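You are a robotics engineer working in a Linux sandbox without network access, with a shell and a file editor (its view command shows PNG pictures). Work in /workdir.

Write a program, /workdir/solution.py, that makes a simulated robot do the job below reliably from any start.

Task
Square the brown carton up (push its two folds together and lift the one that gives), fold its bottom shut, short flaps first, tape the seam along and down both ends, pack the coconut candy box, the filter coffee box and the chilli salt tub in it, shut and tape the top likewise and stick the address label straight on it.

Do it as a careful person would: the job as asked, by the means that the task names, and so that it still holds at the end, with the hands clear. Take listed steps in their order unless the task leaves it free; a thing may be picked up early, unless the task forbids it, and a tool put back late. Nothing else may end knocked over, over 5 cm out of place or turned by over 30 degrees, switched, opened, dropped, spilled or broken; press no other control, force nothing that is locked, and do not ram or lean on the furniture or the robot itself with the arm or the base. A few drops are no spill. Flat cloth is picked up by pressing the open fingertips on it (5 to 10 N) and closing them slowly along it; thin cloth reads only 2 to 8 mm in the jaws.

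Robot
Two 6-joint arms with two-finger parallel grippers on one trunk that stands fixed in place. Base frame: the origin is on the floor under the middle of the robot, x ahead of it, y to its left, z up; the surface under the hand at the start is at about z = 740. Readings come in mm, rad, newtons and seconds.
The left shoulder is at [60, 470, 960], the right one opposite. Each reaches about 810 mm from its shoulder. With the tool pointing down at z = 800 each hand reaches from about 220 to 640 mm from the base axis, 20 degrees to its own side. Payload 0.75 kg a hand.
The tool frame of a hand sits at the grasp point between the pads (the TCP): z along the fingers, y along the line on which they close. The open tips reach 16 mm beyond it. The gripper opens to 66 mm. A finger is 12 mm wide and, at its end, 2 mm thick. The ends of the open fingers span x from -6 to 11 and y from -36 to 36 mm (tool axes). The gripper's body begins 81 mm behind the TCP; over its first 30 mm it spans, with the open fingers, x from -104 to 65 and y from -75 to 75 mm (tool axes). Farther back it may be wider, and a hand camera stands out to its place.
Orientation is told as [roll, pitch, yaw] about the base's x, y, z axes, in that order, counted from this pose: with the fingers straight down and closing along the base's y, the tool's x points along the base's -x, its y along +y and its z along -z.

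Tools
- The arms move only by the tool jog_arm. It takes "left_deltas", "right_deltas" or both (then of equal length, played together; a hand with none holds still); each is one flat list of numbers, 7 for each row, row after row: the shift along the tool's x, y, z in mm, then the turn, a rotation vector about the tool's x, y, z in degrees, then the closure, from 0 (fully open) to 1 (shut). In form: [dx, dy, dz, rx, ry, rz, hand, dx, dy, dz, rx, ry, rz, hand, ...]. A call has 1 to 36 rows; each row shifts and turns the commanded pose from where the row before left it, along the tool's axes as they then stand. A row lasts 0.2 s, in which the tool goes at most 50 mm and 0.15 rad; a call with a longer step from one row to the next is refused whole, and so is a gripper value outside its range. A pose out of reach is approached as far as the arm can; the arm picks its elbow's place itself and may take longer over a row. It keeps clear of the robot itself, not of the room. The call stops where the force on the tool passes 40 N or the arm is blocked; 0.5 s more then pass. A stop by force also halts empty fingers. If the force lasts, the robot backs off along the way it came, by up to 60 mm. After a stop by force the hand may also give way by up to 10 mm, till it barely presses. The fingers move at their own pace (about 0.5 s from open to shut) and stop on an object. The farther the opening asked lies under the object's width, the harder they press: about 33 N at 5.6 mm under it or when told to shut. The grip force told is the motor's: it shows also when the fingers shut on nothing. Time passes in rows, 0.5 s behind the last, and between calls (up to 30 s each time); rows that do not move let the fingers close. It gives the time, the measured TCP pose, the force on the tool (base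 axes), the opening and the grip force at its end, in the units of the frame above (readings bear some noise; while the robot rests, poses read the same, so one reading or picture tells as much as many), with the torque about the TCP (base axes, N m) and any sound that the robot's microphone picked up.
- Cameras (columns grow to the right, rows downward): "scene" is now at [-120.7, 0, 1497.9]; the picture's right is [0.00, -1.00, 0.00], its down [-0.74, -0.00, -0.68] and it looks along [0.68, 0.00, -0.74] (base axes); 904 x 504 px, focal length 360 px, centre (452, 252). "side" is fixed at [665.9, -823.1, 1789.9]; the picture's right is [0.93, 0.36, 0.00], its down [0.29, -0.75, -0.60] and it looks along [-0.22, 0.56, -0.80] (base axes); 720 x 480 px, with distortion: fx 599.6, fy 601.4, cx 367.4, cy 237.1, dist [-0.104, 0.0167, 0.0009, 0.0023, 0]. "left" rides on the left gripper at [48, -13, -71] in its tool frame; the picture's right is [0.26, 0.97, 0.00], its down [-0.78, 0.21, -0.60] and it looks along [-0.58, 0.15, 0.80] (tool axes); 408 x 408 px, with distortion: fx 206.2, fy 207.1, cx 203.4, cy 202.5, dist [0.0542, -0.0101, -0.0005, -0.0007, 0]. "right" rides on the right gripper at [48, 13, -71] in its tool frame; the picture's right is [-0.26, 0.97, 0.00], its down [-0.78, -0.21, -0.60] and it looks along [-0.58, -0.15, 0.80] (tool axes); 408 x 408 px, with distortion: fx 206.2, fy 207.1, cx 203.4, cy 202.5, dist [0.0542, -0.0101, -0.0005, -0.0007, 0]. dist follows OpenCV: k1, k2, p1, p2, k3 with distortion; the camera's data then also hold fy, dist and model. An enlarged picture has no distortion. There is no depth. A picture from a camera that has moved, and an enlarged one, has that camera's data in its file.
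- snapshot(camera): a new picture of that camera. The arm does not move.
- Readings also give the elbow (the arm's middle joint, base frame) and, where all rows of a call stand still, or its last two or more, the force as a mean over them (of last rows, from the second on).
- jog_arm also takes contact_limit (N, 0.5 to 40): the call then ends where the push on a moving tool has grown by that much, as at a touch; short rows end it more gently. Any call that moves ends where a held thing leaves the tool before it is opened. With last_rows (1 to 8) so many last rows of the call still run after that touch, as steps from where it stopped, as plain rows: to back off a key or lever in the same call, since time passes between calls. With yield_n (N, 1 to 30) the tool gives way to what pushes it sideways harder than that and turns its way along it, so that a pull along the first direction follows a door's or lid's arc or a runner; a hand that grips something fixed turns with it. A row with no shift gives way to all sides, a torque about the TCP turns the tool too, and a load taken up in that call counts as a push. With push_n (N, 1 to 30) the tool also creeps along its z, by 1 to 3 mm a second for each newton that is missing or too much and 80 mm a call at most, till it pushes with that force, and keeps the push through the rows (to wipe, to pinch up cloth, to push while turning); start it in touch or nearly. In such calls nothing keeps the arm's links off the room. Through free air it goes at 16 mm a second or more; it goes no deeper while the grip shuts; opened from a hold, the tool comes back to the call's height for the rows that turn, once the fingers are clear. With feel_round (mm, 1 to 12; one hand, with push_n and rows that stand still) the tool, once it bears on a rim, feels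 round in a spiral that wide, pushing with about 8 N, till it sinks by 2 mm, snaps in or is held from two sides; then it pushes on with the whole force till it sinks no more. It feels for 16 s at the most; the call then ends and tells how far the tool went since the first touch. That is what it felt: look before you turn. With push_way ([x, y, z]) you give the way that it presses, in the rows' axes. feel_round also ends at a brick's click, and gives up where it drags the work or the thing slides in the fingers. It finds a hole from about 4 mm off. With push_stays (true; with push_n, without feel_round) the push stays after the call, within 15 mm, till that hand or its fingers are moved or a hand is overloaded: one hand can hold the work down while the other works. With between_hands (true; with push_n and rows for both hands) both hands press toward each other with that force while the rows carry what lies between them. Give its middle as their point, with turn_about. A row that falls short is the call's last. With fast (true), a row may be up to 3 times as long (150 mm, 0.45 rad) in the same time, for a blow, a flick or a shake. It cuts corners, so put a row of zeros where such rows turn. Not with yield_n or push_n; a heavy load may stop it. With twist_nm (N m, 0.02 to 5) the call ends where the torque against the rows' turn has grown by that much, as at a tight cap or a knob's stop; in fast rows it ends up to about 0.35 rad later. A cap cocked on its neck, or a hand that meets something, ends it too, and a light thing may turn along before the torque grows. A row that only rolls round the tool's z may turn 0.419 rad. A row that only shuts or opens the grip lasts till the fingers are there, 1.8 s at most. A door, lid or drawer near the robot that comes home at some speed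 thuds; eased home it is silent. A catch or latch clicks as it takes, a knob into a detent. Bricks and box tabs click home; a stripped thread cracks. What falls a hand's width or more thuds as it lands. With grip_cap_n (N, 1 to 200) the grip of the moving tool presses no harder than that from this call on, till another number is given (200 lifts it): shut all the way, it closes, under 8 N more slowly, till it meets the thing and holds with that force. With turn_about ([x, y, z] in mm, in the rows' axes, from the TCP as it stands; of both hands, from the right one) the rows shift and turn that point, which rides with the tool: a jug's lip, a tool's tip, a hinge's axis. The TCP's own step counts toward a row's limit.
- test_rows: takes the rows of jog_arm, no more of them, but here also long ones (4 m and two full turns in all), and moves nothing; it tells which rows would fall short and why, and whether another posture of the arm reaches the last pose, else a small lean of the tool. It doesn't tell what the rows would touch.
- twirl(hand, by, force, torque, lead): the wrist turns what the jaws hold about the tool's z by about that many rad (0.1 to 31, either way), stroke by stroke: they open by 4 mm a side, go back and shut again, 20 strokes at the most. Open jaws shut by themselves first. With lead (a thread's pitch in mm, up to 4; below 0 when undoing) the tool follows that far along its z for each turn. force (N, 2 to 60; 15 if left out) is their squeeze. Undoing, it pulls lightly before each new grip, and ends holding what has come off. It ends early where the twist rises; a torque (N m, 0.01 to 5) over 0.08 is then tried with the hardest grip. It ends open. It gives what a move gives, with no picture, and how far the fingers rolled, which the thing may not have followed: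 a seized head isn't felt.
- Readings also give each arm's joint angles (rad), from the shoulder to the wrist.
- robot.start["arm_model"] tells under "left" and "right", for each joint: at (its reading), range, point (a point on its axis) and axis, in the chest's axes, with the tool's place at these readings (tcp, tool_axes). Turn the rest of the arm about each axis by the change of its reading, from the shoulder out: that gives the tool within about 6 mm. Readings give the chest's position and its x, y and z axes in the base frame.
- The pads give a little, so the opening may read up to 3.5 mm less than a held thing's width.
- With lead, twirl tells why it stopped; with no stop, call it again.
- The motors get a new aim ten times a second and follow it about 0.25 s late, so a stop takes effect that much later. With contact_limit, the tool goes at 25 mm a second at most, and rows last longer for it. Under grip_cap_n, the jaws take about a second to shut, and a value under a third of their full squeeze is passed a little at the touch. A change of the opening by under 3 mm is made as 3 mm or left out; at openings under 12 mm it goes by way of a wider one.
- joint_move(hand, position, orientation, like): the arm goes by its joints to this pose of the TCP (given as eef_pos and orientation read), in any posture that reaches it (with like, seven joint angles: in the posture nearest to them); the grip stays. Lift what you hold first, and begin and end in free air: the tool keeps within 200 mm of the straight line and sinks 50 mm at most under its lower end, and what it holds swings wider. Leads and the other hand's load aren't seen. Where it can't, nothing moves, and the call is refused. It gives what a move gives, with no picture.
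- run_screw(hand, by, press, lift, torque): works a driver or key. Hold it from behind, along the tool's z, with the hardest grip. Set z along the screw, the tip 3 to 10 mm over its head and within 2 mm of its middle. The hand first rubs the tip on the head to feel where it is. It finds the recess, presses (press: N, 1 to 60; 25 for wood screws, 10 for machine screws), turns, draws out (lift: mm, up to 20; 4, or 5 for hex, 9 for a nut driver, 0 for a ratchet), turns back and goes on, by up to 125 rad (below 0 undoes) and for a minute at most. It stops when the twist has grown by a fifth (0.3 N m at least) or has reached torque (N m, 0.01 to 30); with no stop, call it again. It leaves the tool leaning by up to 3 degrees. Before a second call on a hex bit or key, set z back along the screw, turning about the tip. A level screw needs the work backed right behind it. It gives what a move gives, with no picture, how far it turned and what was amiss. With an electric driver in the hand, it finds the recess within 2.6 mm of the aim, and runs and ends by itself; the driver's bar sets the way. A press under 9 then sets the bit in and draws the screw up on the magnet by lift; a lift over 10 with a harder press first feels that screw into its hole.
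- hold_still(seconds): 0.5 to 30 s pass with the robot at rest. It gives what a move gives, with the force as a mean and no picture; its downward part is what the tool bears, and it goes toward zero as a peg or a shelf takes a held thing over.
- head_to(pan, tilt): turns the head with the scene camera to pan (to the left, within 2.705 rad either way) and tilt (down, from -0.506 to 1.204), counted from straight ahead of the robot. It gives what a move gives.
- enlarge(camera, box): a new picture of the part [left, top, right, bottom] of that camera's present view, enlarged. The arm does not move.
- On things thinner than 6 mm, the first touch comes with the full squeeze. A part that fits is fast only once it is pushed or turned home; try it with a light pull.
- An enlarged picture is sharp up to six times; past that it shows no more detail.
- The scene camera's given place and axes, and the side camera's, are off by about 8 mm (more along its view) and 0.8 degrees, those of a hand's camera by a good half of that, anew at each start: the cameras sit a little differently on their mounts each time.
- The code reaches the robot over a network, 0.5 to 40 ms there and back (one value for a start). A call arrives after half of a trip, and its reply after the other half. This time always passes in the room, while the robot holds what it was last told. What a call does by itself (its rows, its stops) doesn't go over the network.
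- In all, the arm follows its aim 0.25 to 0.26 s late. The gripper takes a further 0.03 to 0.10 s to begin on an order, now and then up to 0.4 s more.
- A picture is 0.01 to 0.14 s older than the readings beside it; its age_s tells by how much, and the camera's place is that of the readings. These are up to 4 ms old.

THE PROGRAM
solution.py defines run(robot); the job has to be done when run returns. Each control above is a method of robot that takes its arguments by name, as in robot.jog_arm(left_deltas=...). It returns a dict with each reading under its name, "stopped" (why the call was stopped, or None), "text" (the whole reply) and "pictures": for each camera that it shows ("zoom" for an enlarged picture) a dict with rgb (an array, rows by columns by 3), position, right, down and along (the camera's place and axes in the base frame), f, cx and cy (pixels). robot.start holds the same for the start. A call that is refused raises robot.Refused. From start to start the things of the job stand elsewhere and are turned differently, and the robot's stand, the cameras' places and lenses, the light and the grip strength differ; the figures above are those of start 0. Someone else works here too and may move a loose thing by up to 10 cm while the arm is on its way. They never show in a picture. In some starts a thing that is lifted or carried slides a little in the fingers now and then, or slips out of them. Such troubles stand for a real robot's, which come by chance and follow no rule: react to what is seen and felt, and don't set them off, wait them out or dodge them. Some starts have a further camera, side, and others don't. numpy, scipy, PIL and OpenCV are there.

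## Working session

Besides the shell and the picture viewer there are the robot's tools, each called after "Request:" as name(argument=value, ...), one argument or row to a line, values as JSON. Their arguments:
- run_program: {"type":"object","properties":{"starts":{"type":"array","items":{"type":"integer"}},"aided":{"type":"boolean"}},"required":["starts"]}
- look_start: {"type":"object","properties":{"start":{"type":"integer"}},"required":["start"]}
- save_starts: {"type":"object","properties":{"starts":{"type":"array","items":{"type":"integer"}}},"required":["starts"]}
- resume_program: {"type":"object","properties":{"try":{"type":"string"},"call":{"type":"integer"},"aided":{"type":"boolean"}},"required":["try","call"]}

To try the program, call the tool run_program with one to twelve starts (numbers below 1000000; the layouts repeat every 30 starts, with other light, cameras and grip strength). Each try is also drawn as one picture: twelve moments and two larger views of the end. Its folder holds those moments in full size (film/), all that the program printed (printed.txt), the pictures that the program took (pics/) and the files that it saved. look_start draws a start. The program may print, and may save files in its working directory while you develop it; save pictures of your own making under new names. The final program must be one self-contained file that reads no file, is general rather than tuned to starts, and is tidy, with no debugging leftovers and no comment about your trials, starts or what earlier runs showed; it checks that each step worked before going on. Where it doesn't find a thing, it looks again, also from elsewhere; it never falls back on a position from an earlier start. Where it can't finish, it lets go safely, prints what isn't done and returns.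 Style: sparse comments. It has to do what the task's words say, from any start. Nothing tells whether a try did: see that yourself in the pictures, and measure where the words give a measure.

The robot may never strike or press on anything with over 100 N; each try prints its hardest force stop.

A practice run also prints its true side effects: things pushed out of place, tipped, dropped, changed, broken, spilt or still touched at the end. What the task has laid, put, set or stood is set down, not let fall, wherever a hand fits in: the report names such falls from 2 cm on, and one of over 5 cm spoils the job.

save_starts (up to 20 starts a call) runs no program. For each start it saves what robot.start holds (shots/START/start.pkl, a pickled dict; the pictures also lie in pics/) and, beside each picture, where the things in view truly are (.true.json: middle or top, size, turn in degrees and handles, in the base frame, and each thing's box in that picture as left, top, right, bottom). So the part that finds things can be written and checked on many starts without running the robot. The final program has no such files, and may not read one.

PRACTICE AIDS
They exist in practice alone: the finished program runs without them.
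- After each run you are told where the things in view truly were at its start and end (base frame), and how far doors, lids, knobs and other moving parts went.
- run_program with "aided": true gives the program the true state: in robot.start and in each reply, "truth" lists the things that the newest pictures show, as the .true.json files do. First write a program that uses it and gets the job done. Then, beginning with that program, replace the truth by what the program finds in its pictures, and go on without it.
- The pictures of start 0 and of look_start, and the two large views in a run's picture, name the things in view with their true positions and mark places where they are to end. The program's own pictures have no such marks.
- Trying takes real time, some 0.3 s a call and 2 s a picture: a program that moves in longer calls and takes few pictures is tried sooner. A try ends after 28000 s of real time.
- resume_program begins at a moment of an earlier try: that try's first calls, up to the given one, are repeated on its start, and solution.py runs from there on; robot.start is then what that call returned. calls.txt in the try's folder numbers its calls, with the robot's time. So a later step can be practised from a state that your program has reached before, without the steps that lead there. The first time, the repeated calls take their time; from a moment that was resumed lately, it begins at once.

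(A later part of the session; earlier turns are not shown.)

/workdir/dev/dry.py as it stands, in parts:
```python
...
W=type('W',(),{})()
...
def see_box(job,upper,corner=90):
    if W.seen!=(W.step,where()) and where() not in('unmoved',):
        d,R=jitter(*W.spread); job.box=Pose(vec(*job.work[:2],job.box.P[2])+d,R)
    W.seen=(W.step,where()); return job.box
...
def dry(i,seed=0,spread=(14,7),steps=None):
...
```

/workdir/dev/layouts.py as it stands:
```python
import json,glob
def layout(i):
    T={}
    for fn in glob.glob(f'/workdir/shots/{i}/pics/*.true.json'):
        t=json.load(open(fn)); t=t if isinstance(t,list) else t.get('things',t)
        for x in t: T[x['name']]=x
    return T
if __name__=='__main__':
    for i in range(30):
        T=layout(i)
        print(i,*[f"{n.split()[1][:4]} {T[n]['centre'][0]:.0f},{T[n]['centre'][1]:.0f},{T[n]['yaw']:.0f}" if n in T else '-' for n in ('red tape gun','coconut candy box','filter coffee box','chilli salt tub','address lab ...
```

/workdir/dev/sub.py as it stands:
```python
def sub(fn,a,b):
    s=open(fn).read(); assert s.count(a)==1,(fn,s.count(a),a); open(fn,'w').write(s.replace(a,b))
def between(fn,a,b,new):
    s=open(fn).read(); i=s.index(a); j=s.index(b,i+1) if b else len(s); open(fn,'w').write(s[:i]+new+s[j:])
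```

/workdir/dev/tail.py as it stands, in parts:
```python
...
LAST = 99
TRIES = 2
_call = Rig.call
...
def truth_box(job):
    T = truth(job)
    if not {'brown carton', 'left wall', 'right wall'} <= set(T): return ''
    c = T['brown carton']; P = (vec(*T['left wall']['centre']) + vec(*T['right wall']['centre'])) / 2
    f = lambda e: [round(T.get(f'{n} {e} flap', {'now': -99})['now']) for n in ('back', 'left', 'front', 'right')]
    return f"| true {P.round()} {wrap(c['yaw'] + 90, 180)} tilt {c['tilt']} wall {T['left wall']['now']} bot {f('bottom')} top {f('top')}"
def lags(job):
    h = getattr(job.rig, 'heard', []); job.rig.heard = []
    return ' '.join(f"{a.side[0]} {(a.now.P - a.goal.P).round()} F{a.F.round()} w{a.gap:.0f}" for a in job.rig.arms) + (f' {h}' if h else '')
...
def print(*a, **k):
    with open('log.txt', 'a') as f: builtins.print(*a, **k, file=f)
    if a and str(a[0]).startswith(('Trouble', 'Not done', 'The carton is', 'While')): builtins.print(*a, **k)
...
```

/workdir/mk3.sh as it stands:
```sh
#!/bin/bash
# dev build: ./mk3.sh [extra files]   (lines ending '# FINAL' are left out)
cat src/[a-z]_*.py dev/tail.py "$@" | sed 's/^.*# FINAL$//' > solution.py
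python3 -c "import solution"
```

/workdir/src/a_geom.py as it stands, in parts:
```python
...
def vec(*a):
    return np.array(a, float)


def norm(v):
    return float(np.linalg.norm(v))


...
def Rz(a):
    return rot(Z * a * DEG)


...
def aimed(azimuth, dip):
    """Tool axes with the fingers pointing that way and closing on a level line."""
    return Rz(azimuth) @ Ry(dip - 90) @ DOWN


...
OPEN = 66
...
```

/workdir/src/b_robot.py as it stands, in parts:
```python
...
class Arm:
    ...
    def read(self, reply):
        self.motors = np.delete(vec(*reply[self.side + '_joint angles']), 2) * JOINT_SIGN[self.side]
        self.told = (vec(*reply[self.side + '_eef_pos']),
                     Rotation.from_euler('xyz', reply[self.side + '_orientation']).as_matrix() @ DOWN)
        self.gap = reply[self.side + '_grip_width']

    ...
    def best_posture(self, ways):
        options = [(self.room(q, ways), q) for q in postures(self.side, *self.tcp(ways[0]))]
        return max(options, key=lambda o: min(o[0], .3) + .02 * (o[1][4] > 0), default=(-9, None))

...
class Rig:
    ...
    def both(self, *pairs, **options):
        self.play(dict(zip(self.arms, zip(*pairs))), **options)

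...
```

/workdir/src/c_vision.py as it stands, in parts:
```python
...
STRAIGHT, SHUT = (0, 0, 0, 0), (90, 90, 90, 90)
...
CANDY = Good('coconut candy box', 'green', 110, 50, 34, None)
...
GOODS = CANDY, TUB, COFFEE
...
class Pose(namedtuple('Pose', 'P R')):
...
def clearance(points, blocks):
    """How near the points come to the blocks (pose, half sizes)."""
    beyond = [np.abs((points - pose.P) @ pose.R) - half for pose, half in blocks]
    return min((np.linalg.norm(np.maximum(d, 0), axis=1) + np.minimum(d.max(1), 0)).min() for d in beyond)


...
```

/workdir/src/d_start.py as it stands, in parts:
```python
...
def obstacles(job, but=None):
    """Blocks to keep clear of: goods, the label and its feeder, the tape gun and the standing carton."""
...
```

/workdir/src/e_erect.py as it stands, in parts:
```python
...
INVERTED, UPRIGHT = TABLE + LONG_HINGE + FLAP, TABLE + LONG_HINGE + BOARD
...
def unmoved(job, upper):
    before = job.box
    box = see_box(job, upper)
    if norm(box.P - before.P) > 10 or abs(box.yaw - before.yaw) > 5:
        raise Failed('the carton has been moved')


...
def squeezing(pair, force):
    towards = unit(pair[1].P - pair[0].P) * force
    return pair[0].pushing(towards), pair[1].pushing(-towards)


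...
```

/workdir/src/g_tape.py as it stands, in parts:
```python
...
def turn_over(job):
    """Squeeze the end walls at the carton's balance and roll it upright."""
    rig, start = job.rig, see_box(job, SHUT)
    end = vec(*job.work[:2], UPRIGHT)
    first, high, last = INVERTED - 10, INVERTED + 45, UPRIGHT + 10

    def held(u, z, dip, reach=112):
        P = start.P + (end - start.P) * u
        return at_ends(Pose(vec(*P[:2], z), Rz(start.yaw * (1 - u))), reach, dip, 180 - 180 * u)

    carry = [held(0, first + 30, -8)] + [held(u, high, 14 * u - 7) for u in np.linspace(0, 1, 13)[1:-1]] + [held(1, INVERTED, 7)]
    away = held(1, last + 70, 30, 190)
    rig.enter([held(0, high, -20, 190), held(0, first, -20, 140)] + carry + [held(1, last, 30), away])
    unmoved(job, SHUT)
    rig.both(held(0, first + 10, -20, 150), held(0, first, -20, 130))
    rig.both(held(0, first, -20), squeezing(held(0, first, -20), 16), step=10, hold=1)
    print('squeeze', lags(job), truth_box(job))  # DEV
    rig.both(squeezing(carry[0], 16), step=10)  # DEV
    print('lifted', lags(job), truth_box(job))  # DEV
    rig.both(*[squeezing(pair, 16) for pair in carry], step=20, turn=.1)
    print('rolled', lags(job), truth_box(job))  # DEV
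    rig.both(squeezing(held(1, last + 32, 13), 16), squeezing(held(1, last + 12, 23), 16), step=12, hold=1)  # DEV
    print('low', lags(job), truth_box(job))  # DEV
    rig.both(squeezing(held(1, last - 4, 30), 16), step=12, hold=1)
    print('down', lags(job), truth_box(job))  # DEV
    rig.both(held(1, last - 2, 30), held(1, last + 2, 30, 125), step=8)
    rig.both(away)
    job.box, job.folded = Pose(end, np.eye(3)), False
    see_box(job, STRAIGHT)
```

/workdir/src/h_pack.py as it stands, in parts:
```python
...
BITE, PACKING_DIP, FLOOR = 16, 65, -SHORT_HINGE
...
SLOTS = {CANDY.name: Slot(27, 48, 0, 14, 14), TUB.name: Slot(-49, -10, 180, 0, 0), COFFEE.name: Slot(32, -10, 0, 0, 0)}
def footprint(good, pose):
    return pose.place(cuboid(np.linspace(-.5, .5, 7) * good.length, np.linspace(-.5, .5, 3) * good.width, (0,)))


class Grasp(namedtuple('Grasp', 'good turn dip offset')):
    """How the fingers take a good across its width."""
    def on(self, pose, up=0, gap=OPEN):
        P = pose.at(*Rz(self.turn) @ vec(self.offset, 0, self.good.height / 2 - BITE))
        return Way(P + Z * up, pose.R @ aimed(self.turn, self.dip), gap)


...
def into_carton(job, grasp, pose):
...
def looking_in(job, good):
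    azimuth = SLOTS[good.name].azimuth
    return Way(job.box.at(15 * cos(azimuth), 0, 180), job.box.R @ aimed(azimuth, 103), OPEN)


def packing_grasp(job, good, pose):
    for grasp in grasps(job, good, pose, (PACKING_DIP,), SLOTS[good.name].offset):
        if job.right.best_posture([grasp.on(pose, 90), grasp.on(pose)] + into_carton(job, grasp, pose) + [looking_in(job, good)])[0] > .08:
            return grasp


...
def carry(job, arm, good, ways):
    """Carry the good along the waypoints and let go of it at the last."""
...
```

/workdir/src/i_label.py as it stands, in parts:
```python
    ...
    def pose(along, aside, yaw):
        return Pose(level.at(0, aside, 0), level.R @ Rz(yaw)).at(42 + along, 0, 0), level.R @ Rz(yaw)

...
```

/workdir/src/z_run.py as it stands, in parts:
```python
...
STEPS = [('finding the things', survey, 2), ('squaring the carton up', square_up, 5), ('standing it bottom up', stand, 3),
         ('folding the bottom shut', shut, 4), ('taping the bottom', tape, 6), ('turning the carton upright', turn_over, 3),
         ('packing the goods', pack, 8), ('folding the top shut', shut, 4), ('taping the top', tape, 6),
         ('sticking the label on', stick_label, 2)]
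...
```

```bash
cd /workdir && cat > /tmp/h14.py <<'E'
import sys
sys.argv=['x']
exec(open('/workdir/dev/dry.py').read().split("if __name__")[0])
def stop(job):
    good=CANDY; pose=job.goods[good]; blocks=obstacles(job,good)
    see_box(job,STRAIGHT)
    print('box',job.box.P,job.box.yaw,'edge',job.edge,{g.colour:(p.P.round(),round(p.yaw)) for g,p in job.goods.items()},job.label.P,job.label.yaw)
    for yaw in (-30,0,30,60,90):
        print('yaw',yaw)
        for x in range(300,521,25):
            row=''
            for y in range(-45,221,25):
                there=Pose(vec(x,y,pose.P[2]),Rz(yaw))
                c=clearance(footprint(good,there),blocks)
                row+='#' if c<22 else 'o' if packing_grasp(job,good,there) else '.'
            print(x,row)
    raise SystemExit
STEPS[6]=('p',stop,1)
dry(14)
E
python3 /tmp/h14.py
```

```text
box [ 355.43071563 -233.17492851  794.        ] 5.969537522232756 edge 241 {'green': (array([340., 151., 757.]), -47), 'card': (array([428., 280., 763.]), 5), 'red': (array([300., 336., 760.]), -260)} [505. 210. 815.] 0.0
yaw -30
300 #..........
325 #..........
350 #..........
375 #..........
400 #.......###
425 .......####
450 .......####
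475 ......#####
500 .....######
yaw 0
300 ...........
325 ...........
350 ..........#
375 ..........#
400 .......####
425 ......#####
450 ......#####
475 ......#####
500 ......#####
yaw 30
300 ...........
325 ...........
350 #.........#
375 #.........#
400 #......####
425 #....######
450 #....######
475 #....######
500 .....######
yaw 60
300 #..........
325 #..........
350 #.........#
375 #.........#
400 #......####
425 #.....#####
450 #....######
475 #....######
500 .....######
yaw 90
300 #..........
325 #..........
350 #..........
375 #........##
400 #........##
425 #.....#####
450 #....######
475 #....######
500 .....######
```

```bash
cd /workdir && cat > /tmp/h14.py <<'E'
import sys
sys.argv=['x']
exec(open('/workdir/dev/dry.py').read().split("if __name__")[0])
def stop(job):
  for good in GOODS:
    print(good.colour)
    for bx in (345,355,365,390,410,430):
      row=[]
      for by in (-240,-220,-200):
        for yaw in (-8,0,8):
            job.box=Pose(vec(bx,by,UPRIGHT),Rz(yaw))
            pose=Pose(vec(bx+10,40,757),Rz(30)); 
            best=(-9,-9)
            for turn in range(0,360,30 if good.axis else 180):
                g=Grasp(good,turn,PACKING_DIP,SLOTS[good.name].offset)
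                w=[g.on(pose,90),g.on(pose)]+into_carton(job,g,pose)
                best=max(best,(job.right.best_posture(w)[0],job.right.best_posture(w+[looking_in(job,good)])[0]))
            row.append('%3d/%-4d'%(best[0]*100,best[1]*100))
      print(bx,*row)
  raise SystemExit
STEPS[6]=('p',stop,1)
dry(14)
E
python3 /tmp/h14.py
```

```text
green
345  35/19    35/4     29/-8    35/26    35/16    35/8     35/32    35/25    35/19  
355  33/20    33/8     33/4     33/27    33/19    33/16    33/33    33/27    33/25  
365  32/22    32/13    32/17    32/29    32/22    32/24    32/32    32/29    32/30  
390  27/27    27/26    27/27    27/27    27/27    27/27    27/27    27/27    27/27  
410  23/23    23/23    23/23    23/23    23/23    23/23    23/23    23/23    23/23  
430  18/18    18/18    18/18    18/18    18/18    18/18    18/18    18/18    18/18  
card
345  43/43    34/34    25/25    43/43    38/38    28/28    42/42    41/41    32/32  
355  42/42    33/33    24/24    42/42    37/37    28/28    38/38    41/41    31/31  
365  40/40    33/33    24/24    40/40    37/37    27/27    37/37    40/40    31/31  
390  36/36    32/32    22/22    33/33    35/35    26/26    31/31    33/33    29/29  
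410  29/29    31/31    21/21    29/29    29/29    24/24    15/15    29/29    28/28  
430  25/25    25/25    20/20     9/9     25/25    23/23     9/9      6/6     24/24  
red
345  39/39    39/38    39/33    39/39    39/39    39/38    39/39    39/39    39/39  
355  37/37    37/37    37/35    37/37    37/37    37/37    37/37    37/37    37/37  
365  36/36    36/36    36/36    36/36    36/36    36/36    36/36    36/36    36/36  
390  32/32    32/32    32/32    32/32    32/32    32/32    32/32    32/32    32/32  
410  28/28    28/28    28/28    28/28    28/28    28/28    28/28    28/28    28/28  
430  24/24    24/24    24/24    24/24    24/24    24/24    13/13    24/24    24/24  
```

```bash
cd /workdir && python3 - <<'E'
import sys; sys.path.insert(0,'dev')
from sub import *
sub('src/h_pack.py',"job.box.R @ aimed(azimuth, 103), OPEN)","aimed(azimuth - 10, 103), OPEN)")
sub('src/g_tape.py',"""    rig.both(squeezing(held(1, last + 32, 13), 16), squeezing(held(1, last + 12, 23), 16), step=12, hold=1)  # DEV
    print('low', lags(job), truth_box(job))  # DEV
    rig.both(squeezing(held(1, last - 4, 30), 16), step=12, hold=1)
""","""    rig.both(*[squeezing(held(1, last + up, dip), 16) for up, dip in ((32, 13), (12, 23), (-4, 30))], step=12, hold=1)
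""")
sub('src/g_tape.py',"""    rig.both(squeezing(carry[0], 16), step=10)  # DEV
    print('lifted', lags(job), truth_box(job))  # DEV
    rig.both(*[squeezing(pair, 16) for pair in carry], step=20, turn=.1)
""","""    rig.both(squeezing(carry[0], 16), step=10)
    print('lifted', lags(job), truth_box(job))  # DEV
    rig.both(*[squeezing(pair, 16) for pair in carry[1:]], step=20, turn=.1)
""")
E
cat > /tmp/dryall.py <<'E'
import sys
a=sys.argv[1:]; sys.argv=['x']
exec(open('/workdir/dev/dry.py').read().split("if __name__")[0])
for i in range(int(a[0]),30,2):
    for seed in (1,2):
        out=dry(i,seed,(14,7))
        out=[o for o in out if o.startswith('FAIL') or float(o.split('=')[-1])<-1]
        if out or any('drag' in p for p in W.plan): print(i,seed,*out,W.plan,sep=' | ',flush=True)
E
(timeout 550 python3 /tmp/dryall.py 0 > /tmp/d0.txt 2>&1 &  timeout 550 python3 /tmp/dryall.py 1 > /tmp/d1.txt 2>&1; wait); sort -n /tmp/d0.txt /tmp/d1.txt | cut -c1-330
```

```text
1 | 1 | 1square_up.crack.r-things=-6 | ['lgreen', 'rgreen', 'lcard', 'rcard', 'lred', 'rred']
11 | 2 | FAIL 3shut ['shut', 'fold_short_flaps'] the left arm has no way through [[439.0, -40.0, 983.0], [435.0, -89.0, | 4tape.run_tape/jump.l-jumpbox=-6 | ['lgreen', 'rgreen', 'lcard', 'rcard', 'lred', 'rred']
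17 | 2 | 6pack.pick/jump.r-jumpbox=-3 | ['lgreen', 'rgreen', 'lcard', 'rcard', 'rred']
19 | 1 | 1square_up.crack.r-things=-4 | ['rcard', 'lred', 'rred', 'draggreen', 'draggreen', 'rgreen']
19 | 2 | 1square_up.crack.r-things=-3 | ['rcard', 'lred', 'rred', 'draggreen', 'rgreen']
24 | 1 | 1square_up.make_room.r-things=-9 | 1square_up.withdraw.r-things=-3 | 1square_up.crack.r-things=-12 | ['lgreen', 'rgreen', 'lcard', 'rcard', 'lred', 'rred']
24 | 2 | 1square_up.make_room.r-things=-9 | 1square_up.withdraw.r-things=-3 | 1square_up.crack.r-things=-5 | ['lgreen', 'rgreen', 'lcard', 'rcard', 'lred', 'rred']
25 | 1 | 1square_up.square.l-things=-2 | ['rgreen', 'lcard', 'rcard', 'lred', 'rred']
26 | 1 | ['lcard', 'rcard', 'rred', 'draggreen', 'lgreen', 'rgreen']
26 | 2 | ['lcard', 'rcard', 'rred', 'draggreen', 'lgreen', 'rgreen']
27 | 2 | 5turn_over.turn_over.l-things=-7 | ['rgreen', 'lcard', 'rcard', 'lred', 'rred']
```

```bash
cd /workdir && python3 - <<'E'
import sys; sys.path.insert(0,'dev')
from sub import *
sub('src/e_erect.py',"""    box = see_box(job, upper)
    if norm(box.P[:2] - job.work[:2]) < 20 and abs(box.yaw) < 8:""","""    box, leeway = see_box(job, upper), .6 if job.tries else 1
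    if norm(box.P[:2] - job.work[:2]) < 20 * leeway and abs(box.yaw) < 8 * leeway:""")
sub('dev/tail.py',"TRIES = 2","TRIES = 3")
E
./mk3.sh
```

```text
(no output)
```

Request:
run_program(
  starts=[14,19,26,11,13,25],
  aided=true,
)

```text
start 14: the program ran to its end; ended at 179 s after 170 calls; force stops 0; side effects: none; picture: runs/086_start14/film.png
truly, at the start (base frame, mm): brown carton middle [400.0, -70.0, 742.0], turned -90.0 degrees; coconut candy box middle [340.0, 151.0, 757.0], turned -47.0 degrees; brown carton inside top [355.0, -70.0, 823.0], turned -90.0 degrees; filter coffee box middle [300.0, 336.0, 760.0], turned 100.0 degrees; chilli salt tub middle [428.0, 280.0, 763.0], turned 5.0 degrees; address label middle [505.0, 210.0, 815.0], turned -90.0 degrees; brown carton left bottom flap middle [313.0, -40.0, 748.0], turned to 0.0 degrees (shut 90.0, open 0.0); brown carton front bottom flap middle [309.0, -70.0, 742.0], turned to 0.0 degrees (shut 90.0, open 0.0); brown carton left wall middle [400.0, -40.0, 748.0], turned to 2.0 degrees (shut 90.0, open 0.0); brown carton back bottom flap middle [309.0, -230.0, 751.0], turned to 0.0 degrees (shut 90.0, open 0.0); brown carton back wall middle [400.0, -230.0, 751.0], turned to 178.0 degrees (shut 90.0, open 0.0); brown carton right bottom flap middle [313.0, -260.0, 745.0], turned to -0.0 degrees (shut 90.0, open 0.0); brown carton left top flap middle [487.0, -40.0, 748.0], turned to 0.0 degrees (shut 90.0, open 0.0); brown carton front top flap middle [491.0, -70.0, 742.0], turned to 0.0 degrees (shut 90.0, open 0.0); brown carton right wall middle [400.0, -260.0, 745.0], turned to 2.0 degrees (shut 90.0, open 0.0); brown carton back top flap middle [491.0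, -230.0, 751.0], turned to 0.0 degrees (shut 90.0, open 0.0)
truly, at the end (base frame, mm): brown carton middle [310.0, -38.0, 742.0], turned -90.0 degrees; coconut candy box middle [340.0, 151.0, 757.0], turned -47.0 degrees; brown carton inside top [266.0, -39.0, 823.0], turned -90.0 degrees; filter coffee box middle [300.0, 336.0, 760.0], turned 100.0 degrees; chilli salt tub middle [428.0, 280.0, 763.0], turned 5.0 degrees; address label middle [505.0, 210.0, 815.0], turned -90.0 degrees; brown carton back top flap middle [402.0, -148.0, 862.0], turned to 0.3 degrees (shut 90.0, open 0.0); brown carton back wall middle [311.0, -148.0, 862.0], turned to 133.2 degrees (shut 90.0, open 0.0); brown carton right top flap middle [398.0, -204.0, 801.0], turned to -0.2 degrees (shut 90.0, open 0.0); brown carton back bottom flap middle [219.0, -148.0, 862.0], turned to 0.6 degrees (shut 90.0, open 0.0); brown carton right wall middle [311.0, -205.0, 801.0], turned to 46.8 degrees (shut 90.0, open 0.0); red tape gun middle [419.0, -486.0, 769.0], turned 10.0 degrees
truly, parts that move: brown carton left bottom flap turns from 90 (shut) to 0 (open) degrees: 0 at the start, -1 to 0 on the way, -0.9 at the end; brown carton front bottom flap turns from 90 (shut) to 0 (open) degrees: 0 at the start, 0 to 2.3 on the way, 1.2 at the end; brown carton left wall turns from 90 (shut) to 0 (open) degrees: 2 at the start, 2 to 135 on the way, 43.7 at the end; brown carton back bottom flap turns from 90 (shut) to 0 (open) degrees: 0 at the start, 0 to 0.6 on the way, 0.6 at the end; brown carton back wall turns from 90 (shut) to 0 (open) degrees: 178 at the start, 45 to 178 on the way, 133.2 at the end; brown carton right bottom flap turns from 90 (shut) to 0 (open) degrees: -0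 at the start, -0 to 1.4 on the way, 0.9 at the end; brown carton left top flap turns from 90 (shut) to 0 (open) degrees: 0 at the start, 0 to 0.1 on the way, -0 at the end; brown carton front top flap turns from 90 (shut) to 0 (open) degrees: 0 at the start, 0 to 0 on the way, 0 at the end
Trouble squaring the carton up: the carton is not square.
Trouble squaring the carton up: the right arm has no way through [[627.0, -86.0, 900.0], [586.0, -88.0, 817.0], [566.0, -89.0, 844.0], [546.0, -90.0, 863.0], [523.0, -92.0, 878.0], [500.0, -93.0, 888.0], [474.0, -94.0, 894.0], [451.0, -96.0, 895.0], [451.0, -96.0, 895.0], [428.0, -97.0, 893.0]].
Trouble standing it bottom up: the left arm has no way through [[124.0, -104.0, 977.0], [154.0, -103.0, 867.0], [182.0, -103.0, 927.0], [235.0, -202.0, 958.0], [333.0, -254.0, 958.0], [431.0, -240.0, 959.0], [483.0, -181.0, 960.0], [469.0, -121.0, 960.0], [409.0, -108.0, 961.0], [409.0, -50.0, 911.0]].
Trouble standing it bottom up: the left arm has no way through [[125.0, -103.0, 977.0], [155.0, -103.0, 867.0], [183.0, -103.0, 927.0], [206.0, -93.0, 958.0], [236.0, -86.0, 958.0], [273.0, -82.0, 959.0], [315.0, -84.0, 960.0], [361.0, -92.0, 960.0], [409.0, -108.0, 961.0], [409.0, -50.0, 911.0]].
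Trouble standing it bottom up: the left arm has no way through [[124.0, -104.0, 977.0], [154.0, -104.0, 867.0], [182.0, -104.0, 927.0], [235.0, -202.0, 958.0], [333.0, -254.0, 958.0], [431.0, -240.0, 959.0], [483.0, -181.0, 960.0], [469.0, -121.0, 960.0], [409.0, -108.0, 961.0], [409.0, -50.0, 911.0]].
Not done: standing it bottom up, folding the bottom shut, taping the bottom, turning the carton upright, packing the goods, folding the top shut, taping the top, sticking the label on.

start 19: the program ran to its end; ended at 850 s after 687 calls; force stops 0; side effects: none; picture: runs/086_start19/film.png
truly, at the start (base frame, mm): brown carton middle [357.0, -113.0, 742.0], turned -100.0 degrees; coconut candy box middle [553.0, 45.0, 757.0], turned -179.0 degrees; brown carton inside top [313.0, -106.0, 823.0], turned -100.0 degrees; filter coffee box middle [340.0, 293.0, 760.0], turned -140.0 degrees; chilli salt tub middle [398.0, 83.0, 763.0], turned -168.0 degrees; address label middle [559.0, 162.0, 815.0], turned -78.0 degrees; brown carton left wall middle [362.0, -83.0, 748.0], turned to 2.0 degrees (shut 90.0, open 0.0); brown carton left bottom flap middle [276.0, -69.0, 748.0], turned to 0.0 degrees (shut 90.0, open 0.0); brown carton front bottom flap middle [267.0, -98.0, 742.0], turned to 0.0 degrees (shut 90.0, open 0.0); brown carton left top flap middle [448.0, -98.0, 748.0], turned to 0.0 degrees (shut 90.0, open 0.0); brown carton front top flap middle [447.0, -128.0, 742.0], turned to 0.0 degrees (shut 90.0, open 0.0); brown carton back wall middle [330.0, -271.0, 751.0], turned to 178.0 degrees (shut 90.0, open 0.0); brown carton back bottom flap middle [240.0, -255.0, 751.0], turned to 0.0 degrees (shut 90.0, open 0.0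); brown carton back top flap middle [420.0, -286.0, 751.0], turned to 0.0 degrees (shut 90.0, open 0.0); label feeder middle [585.0, 167.0, 777.0], turned -78.0 degrees
truly, at the end (base frame, mm): brown carton middle [442.0, -218.0, 792.0], turned -93.0 degrees; coconut candy box middle [377.0, -155.0, 764.0], turned 177.0 degrees; brown carton inside top [360.0, -214.0, 748.0], turned -93.0 degrees; filter coffee box middle [393.0, -227.0, 766.0], turned 179.0 degrees; chilli salt tub middle [307.0, -217.0, 768.0], turned -16.0 degrees; address label middle [321.0, -209.0, 845.0], turned 177.0 degrees; brown carton right top flap middle [357.0, -283.0, 839.0], turned to 90.2 degrees (shut 90.0, open 0.0); brown carton front top flap middle [401.0, -216.0, 843.0], turned to 90.3 degrees (shut 90.0, open 0.0); brown carton back top flap middle [319.0, -209.0, 843.0], turned to 90.3 degrees (shut 90.0, open 0.0); brown carton right wall middle [354.0, -324.0, 792.0], turned to 91.1 degrees (shut 90.0, open 0.0); red tape gun middle [431.0, -508.0, 769.0], turned 13.0 degrees; brown carton left top flap middle [363.0, -141.0, 839.0], turned to 90.0 degrees (shut 90.0, open 0.0)
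truly, parts that move: brown carton left wall turns from 90 (shut) to 0 (open) degrees: 2 at the start, 2 to 135 on the way, 91.1 at the end; brown carton left bottom flap turns from 90 (shut) to 0 (open) degrees: 0 at the start, 0 to 104.6 on the way, 89.7 at the end; brown carton front bottom flap turns from 90 (shut) to 0 (open) degrees: 0 at the start, -1.3 to 90.3 on the way, 90 at the end; brown carton left top flap turns from 90 (shut) to 0 (open) degrees: 0 at the start, 0 to 104.8 on the way, 90 at the end; brown carton front top flap turns from 90 (shut) to 0 (open) degrees: 0 at the start, -1.7 to 90.3 on the way, 90.3 at the end; brown carton back wall turns from 90 (shut) to 0 (open) degrees: 178 at the start, 45 to 178 on the way, 88.9 at the end; brown carton back bottom flap turns from 90 (shut) to 0 (open) degrees: 0 at the start, -0.7 to 90.4 on the way, 90 at the end; brown carton back top flap turns from 90 (shut) to 0 (open) degrees: 0 at the start, -0.7 to 90.3 on the way, 90.3 at the end
The carton is packed, taped and labelled.

start 26: the program ran to its end; ended at 866 s after 698 calls; force stops 0; side effects: none; picture: runs/086_start26/film.png
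truly, at the start (base frame, mm): coconut candy box middle [573.0, 41.0, 757.0], turned 162.0 degrees; brown carton inside top [405.0, -120.0, 823.0], turned -90.0 degrees; filter coffee box middle [383.0, 49.0, 760.0], turned -111.0 degrees; chilli salt tub middle [466.0, 280.0, 763.0], turned 131.0 degrees; address label middle [555.0, 160.0, 815.0], turned -90.0 degrees; brown carton back bottom flap middle [359.0, -280.0, 751.0], turned to 0.0 degrees (shut 90.0, open 0.0); brown carton front bottom flap middle [359.0, -120.0, 742.0], turned to 0.0 degrees (shut 90.0, open 0.0); brown carton left bottom flap middle [363.0, -90.0, 748.0], turned to 0.0 degrees (shut 90.0, open 0.0); brown carton back wall middle [450.0, -280.0, 751.0], turned to 178.0 degrees (shut 90.0, open 0.0); brown carton left wall middle [450.0, -90.0, 748.0], turned to 2.0 degrees (shut 90.0, open 0.0); brown carton right bottom flap middle [363.0, -310.0, 745.0], turned to -0.0 degrees (shut 90.0, open 0.0); brown carton right wall middle [450.0, -310.0, 745.0], turned to 2.0 degrees (shut 90.0, open 0.0); brown carton back top flap middle [541.0, -280.0, 751.0], turned to 0.0 degrees (shut 90.0, open 0.0); brown carton front top flap middle [541.0, -120.0, 742.0], turned to 0.0 degrees (shut 90.0, open 0.0); brown carton left top flap middle [537.0, -90.0, 748.0], turned to 0.0 degrees (shut 90.0, open 0.0); brown carton right top flap middle [538.0, -310.0, 745.0], turned to -0.0 degrees (shut 90.0, open 0.0)
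truly, at the end (base frame, mm): brown carton middle [449.0, -216.0, 792.0], turned -90.0 degrees; coconut candy box middle [382.0, -154.0, 764.0], turned -179.0 degrees; brown carton inside top [367.0, -216.0, 748.0], turned -90.0 degrees; filter coffee box middle [401.0, -225.0, 765.0], turned -179.0 degrees; chilli salt tub middle [314.0, -220.0, 767.0], turned -19.0 degrees; address label middle [332.0, -215.0, 845.0], turned -179.0 degrees; brown carton right top flap middle [368.0, -287.0, 839.0], turned to 90.7 degrees (shut 90.0, open 0.0); brown carton front top flap middle [408.0, -216.0, 843.0], turned to 90.3 degrees (shut 90.0, open 0.0); brown carton back top flap middle [326.0, -215.0, 843.0], turned to 90.3 degrees (shut 90.0, open 0.0); brown carton right wall middle [368.0, -327.0, 792.0], turned to 90.5 degrees (shut 90.0, open 0.0); brown carton left top flap middle [366.0, -144.0, 839.0], turned to 90.0 degrees (shut 90.0, open 0.0)
truly, parts that move: brown carton back bottom flap turns from 90 (shut) to 0 (open) degrees: 0 at the start, 0 to 90.4 on the way, 90 at the end; brown carton front bottom flap turns from 90 (shut) to 0 (open) degrees: 0 at the start, 0 to 90.3 on the way, 90 at the end; brown carton left bottom flap turns from 90 (shut) to 0 (open) degrees: 0 at the start, 0 to 107.8 on the way, 89.7 at the end; brown carton back wall turns from 90 (shut) to 0 (open) degrees: 178 at the start, 45 to 178 on the way, 89.5 at the end; brown carton left wall turns from 90 (shut) to 0 (open) degrees: 2 at the start, 2 to 135 on the way, 90.5 at the end; brown carton right bottom flap turns from 90 (shut) to 0 (open) degrees: -0 at the start, -0 to 156.2 on the way, 89.7 at the end; brown carton right wall turns from 90 (shut) to 0 (open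) degrees: 2 at the start, 2 to 135 on the way, 90.5 at the end; brown carton back top flap turns from 90 (shut) to 0 (open) degrees: 0 at the start, -0.6 to 90.3 on the way, 90.3 at the end
Trouble packing the goods: the coconut candy box has been moved.
The carton is packed, taped and labelled.

start 11: the program ran to its end; ended at 900 s after 731 calls; force stops 0; side effects: none; picture: runs/086_start11/film.png
truly, at the start (base frame, mm): brown carton middle [447.0, -99.0, 742.0], turned -83.0 degrees; coconut candy box middle [392.0, 90.0, 757.0], turned -6.0 degrees; brown carton inside top [402.0, -104.0, 823.0], turned -83.0 degrees; filter coffee box middle [498.0, 270.0, 760.0], turned -174.0 degrees; chilli salt tub middle [526.0, 96.0, 763.0], turned -132.0 degrees; address label middle [658.0, 167.0, 815.0], turned -79.0 degrees; brown carton back bottom flap middle [376.0, -269.0, 751.0], turned to 0.0 degrees (shut 90.0, open 0.0); brown carton front bottom flap middle [356.0, -110.0, 742.0], turned to 0.0 degrees (shut 90.0, open 0.0); brown carton back wall middle [467.0, -257.0, 751.0], turned to 178.0 degrees (shut 90.0, open 0.0); brown carton left bottom flap middle [356.0, -80.0, 748.0], turned to 0.0 degrees (shut 90.0, open 0.0); brown carton left wall middle [443.0, -69.0, 748.0], turned to 2.0 degrees (shut 90.0, open 0.0); brown carton back top flap middle [557.0, -246.0, 751.0], turned to 0.0 degrees (shut 90.0, open 0.0); brown carton front top flap middle [537.0, -87.0, 742.0], turned to 0.0 degrees (shut 90.0, open 0.0); brown carton left top flap middle [530.0, -58.0, 748.0], turned to 0.0 degrees (shut 90.0, open 0.0); leaflet middle [764.0, -168.0, 873.0], turned -91.0 degrees
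truly, at the end (base frame, mm): brown carton middle [485.0, -212.0, 792.0], turned -90.0 degrees; coconut candy box middle [421.0, -158.0, 764.0], turned 0.0 degrees; brown carton inside top [404.0, -211.0, 748.0], turned -90.0 degrees; filter coffee box middle [437.0, -218.0, 765.0], turned 180.0 degrees; chilli salt tub middle [351.0, -210.0, 767.0], turned 78.0 degrees; address label middle [364.0, -209.0, 845.0], turned 180.0 degrees; brown carton right top flap middle [404.0, -281.0, 837.0], turned to 92.4 degrees (shut 90.0, open 0.0); brown carton front top flap middle [445.0, -212.0, 843.0], turned to 90.2 degrees (shut 90.0, open 0.0); brown carton back top flap middle [362.0, -208.0, 843.0], turned to 90.3 degrees (shut 90.0, open 0.0); brown carton right wall middle [403.0, -321.0, 792.0], turned to 91.2 degrees (shut 90.0, open 0.0); brown carton left top flap middle [403.0, -138.0, 839.0], turned to 90.0 degrees (shut 90.0, open 0.0)
truly, parts that move: brown carton back bottom flap turns from 90 (shut) to 0 (open) degrees: 0 at the start, 0 to 90.8 on the way, 90 at the end; brown carton front bottom flap turns from 90 (shut) to 0 (open) degrees: 0 at the start, 0 to 90.3 on the way, 90 at the end; brown carton back wall turns from 90 (shut) to 0 (open) degrees: 178 at the start, 45 to 178 on the way, 88.8 at the end; brown carton left bottom flap turns from 90 (shut) to 0 (open) degrees: 0 at the start, 0 to 107.4 on the way, 89.7 at the end; brown carton left wall turns from 90 (shut) to 0 (open) degrees: 2 at the start, 2 to 135 on the way, 91.2 at the end; brown carton back top flap turns from 90 (shut) to 0 (open) degrees: 0 at the start, -0.4 to 90.4 on the way, 90.3 at the end; brown carton front top flap turns from 90 (shut) to 0 (open) degrees: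 0 at the start, -1.1 to 90.4 on the way, 90.2 at the end; brown carton left top flap turns from 90 (shut) to 0 (open) degrees: 0 at the start, 0 to 106.1 on the way, 90 at the end
Trouble taping the top: the tape gun is not seen.
The carton is packed, taped and labelled.

start 13: the program ran to its end; ended at 168 s after 155 calls; force stops 0; side effects: none; picture: runs/086_start13/film.png
truly, at the start (base frame, mm): brown carton middle [317.0, -172.0, 742.0], turned -91.0 degrees; coconut candy box middle [488.0, 19.0, 757.0], turned -22.0 degrees; brown carton inside top [273.0, -171.0, 823.0], turned -91.0 degrees; filter coffee box middle [253.0, 222.0, 760.0], turned 152.0 degrees; chilli salt tub middle [305.0, 68.0, 763.0], turned 34.0 degrees; address label middle [471.0, 181.0, 815.0], turned -80.0 degrees; brown carton left top flap middle [405.0, -143.0, 748.0], turned to 0.0 degrees (shut 90.0, open 0.0); brown carton front top flap middle [409.0, -174.0, 742.0], turned to 0.0 degrees (shut 90.0, open 0.0); brown carton left wall middle [318.0, -142.0, 748.0], turned to 2.0 degrees (shut 90.0, open 0.0); brown carton back top flap middle [406.0, -334.0, 751.0], turned to 0.0 degrees (shut 90.0, open 0.0); brown carton left bottom flap middle [231.0, -140.0, 748.0], turned to 0.0 degrees (shut 90.0, open 0.0); brown carton back wall middle [314.0, -332.0, 751.0], turned to 178.0 degrees (shut 90.0, open 0.0); brown carton front bottom flap middle [226.0, -170.0, 742.0], turned to 0.0 degrees (shut 90.0, open 0.0); brown carton right top flap middle [401.0, -364.0, 745.0], turned to -0.0 degrees (shut 90.0, open 0.0); brown carton right wall middle [314.0, -362.0, 745.0], turned to 2.0 degrees (shut 90.0, open 0.0); label feeder middle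 [496.0, 185.0, 777.0], turned -80.0 degrees
truly, at the end (base frame, mm): brown carton middle [365.0, -162.0, 742.0], turned -88.0 degrees; coconut candy box middle [488.0, 19.0, 757.0], turned -22.0 degrees; brown carton inside top [321.0, -163.0, 823.0], turned -88.0 degrees; filter coffee box middle [253.0, 222.0, 760.0], turned 152.0 degrees; chilli salt tub middle [305.0, 68.0, 763.0], turned 34.0 degrees; address label middle [471.0, 181.0, 815.0], turned -80.0 degrees; brown carton back wall middle [365.0, -156.0, 905.0], turned to 88.0 degrees (shut 90.0, open 0.0); brown carton back bottom flap middle [274.0, -159.0, 905.0], turned to 0.0 degrees (shut 90.0, open 0.0); brown carton back top flap middle [456.0, -153.0, 905.0], turned to 0.0 degrees (shut 90.0, open 0.0); brown carton right wall middle [369.0, -271.0, 824.0], turned to 92.0 degrees (shut 90.0, open 0.0); brown carton right bottom flap middle [282.0, -274.0, 824.0], turned to -0.0 degrees (shut 90.0, open 0.0); brown carton right top flap middle [456.0, -268.0, 824.0], turned to -0.0 degrees (shut 90.0, open 0.0)
truly, parts that move: brown carton left top flap turns from 90 (shut) to 0 (open) degrees: 0 at the start, 0 to 0 on the way, -0 at the end; brown carton front top flap turns from 90 (shut) to 0 (open) degrees: 0 at the start, 0 to 0.7 on the way, 0.7 at the end; brown carton left wall turns from 90 (shut) to 0 (open) degrees: 2 at the start, 2 to 135 on the way, 92 at the end; brown carton back top flap turns from 90 (shut) to 0 (open) degrees: 0 at the start, 0 to 0 on the way, 0 at the end; brown carton left bottom flap turns from 90 (shut) to 0 (open) degrees: 0 at the start, 0 to 0 on the way, -0 at the end; brown carton back wall turns from 90 (shut) to 0 (open) degrees: 178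 at the start, 45 to 178 on the way, 88 at the end; brown carton front bottom flap turns from 90 (shut) to 0 (open) degrees: 0 at the start, 0 to 0 on the way, 0 at the end; brown carton right top flap turns from 90 (shut) to 0 (open) degrees: -0 at the start, -0 to -0 on the way, -0 at the end
Trouble squaring the carton up: the carton is not square.
Trouble squaring the carton up: the left arm has no way through [[214.0, -187.0, 836.0], [226.0, -186.0, 742.0], [226.0, -186.0, 742.0], [226.0, -186.0, 742.0], [226.0, -186.0, 745.0], [226.0, -186.0, 749.0], [226.0, -186.0, 752.0], [226.0, -186.0, 752.0], [196.0, -188.0, 753.0]].
Trouble squaring the carton up: the left arm has no way through [[214.0, -188.0, 836.0], [226.0, -187.0, 742.0], [226.0, -187.0, 742.0], [226.0, -187.0, 742.0], [226.0, -187.0, 742.0], [226.0, -187.0, 745.0], [226.0, -187.0, 749.0], [226.0, -187.0, 752.0], [226.0, -187.0, 752.0], [196.0, -189.0, 753.0]].
Not done: squaring the carton up, standing it bottom up, folding the bottom shut, taping the bottom, turning the carton upright, packing the goods, folding the top shut, taping the top, sticking the label on.

start 25: the program ran to its end; ended at 871 s after 690 calls; force stops 0; side effects: none; picture: runs/086_start25/film.png
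truly, at the start (base frame, mm): brown carton middle [418.0, -112.0, 742.0], turned -106.0 degrees; coconut candy box middle [314.0, 84.0, 757.0], turned 15.0 degrees; brown carton inside top [375.0, -100.0, 823.0], turned -106.0 degrees; filter coffee box middle [457.0, 305.0, 760.0], turned -170.0 degrees; chilli salt tub middle [313.0, 211.0, 763.0], turned -9.0 degrees; address label middle [456.0, 190.0, 815.0], turned -101.0 degrees; brown carton front bottom flap middle [330.0, -88.0, 742.0], turned to 0.0 degrees (shut 90.0, open 0.0); brown carton left bottom flap middle [342.0, -60.0, 748.0], turned to 0.0 degrees (shut 90.0, open 0.0); brown carton back bottom flap middle [287.0, -242.0, 751.0], turned to 0.0 degrees (shut 90.0, open 0.0); label feeder middle [481.0, 185.0, 777.0], turned -101.0 degrees; brown carton left wall middle [427.0, -83.0, 748.0], turned to 2.0 degrees (shut 90.0, open 0.0); brown carton back wall middle [375.0, -266.0, 751.0], turned to 178.0 degrees (shut 90.0, open 0.0); brown carton left top flap middle [511.0, -107.0, 748.0], turned to 0.0 degrees (shut 90.0, open 0.0); brown carton front top flap middle [506.0, -137.0, 742.0], turned to 0.0 degrees (shut 90.0, open 0.0); brown carton back top flap middle [463.0, -291.0, 751.0], turned to 0.0 degrees (shut 90.0, open 0.0); leaflet middle [697.0, -105.0, 873.0], turned -99.0 degrees
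truly, at the end (base frame, mm): brown carton middle [441.0, -222.0, 792.0], turned -91.0 degrees; coconut candy box middle [380.0, -164.0, 764.0], turned -2.0 degrees; brown carton inside top [359.0, -220.0, 748.0], turned -91.0 degrees; filter coffee box middle [393.0, -227.0, 765.0], turned 178.0 degrees; chilli salt tub middle [306.0, -219.0, 766.0], turned -157.0 degrees; address label middle [320.0, -218.0, 845.0], turned 179.0 degrees; brown carton right top flap middle [358.0, -290.0, 838.0], turned to 91.6 degrees (shut 90.0, open 0.0); brown carton front top flap middle [400.0, -221.0, 843.0], turned to 90.2 degrees (shut 90.0, open 0.0); brown carton back top flap middle [318.0, -217.0, 843.0], turned to 90.3 degrees (shut 90.0, open 0.0); brown carton right wall middle [356.0, -331.0, 792.0], turned to 90.7 degrees (shut 90.0, open 0.0); brown carton left top flap middle [360.0, -148.0, 839.0], turned to 90.0 degrees (shut 90.0, open 0.0)
truly, parts that move: brown carton front bottom flap turns from 90 (shut) to 0 (open) degrees: 0 at the start, 0 to 90.3 on the way, 90 at the end; brown carton left bottom flap turns from 90 (shut) to 0 (open) degrees: 0 at the start, 0 to 106.3 on the way, 89.7 at the end; brown carton back bottom flap turns from 90 (shut) to 0 (open) degrees: 0 at the start, 0 to 90.5 on the way, 90 at the end; brown carton left wall turns from 90 (shut) to 0 (open) degrees: 2 at the start, 2 to 135 on the way, 90.7 at the end; brown carton back wall turns from 90 (shut) to 0 (open) degrees: 178 at the start, 45 to 178 on the way, 89.3 at the end; brown carton left top flap turns from 90 (shut) to 0 (open) degrees: 0 at the start, 0 to 106.1 on the way, 90 at the end; brown carton front top flap turns from 90 (shut) to 0 (open) degrees: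 0 at the start, -0.6 to 90.4 on the way, 90.2 at the end; brown carton back top flap turns from 90 (shut) to 0 (open) degrees: 0 at the start, -0.2 to 90.3 on the way, 90.3 at the end
The carton is packed, taped and labelled.
```

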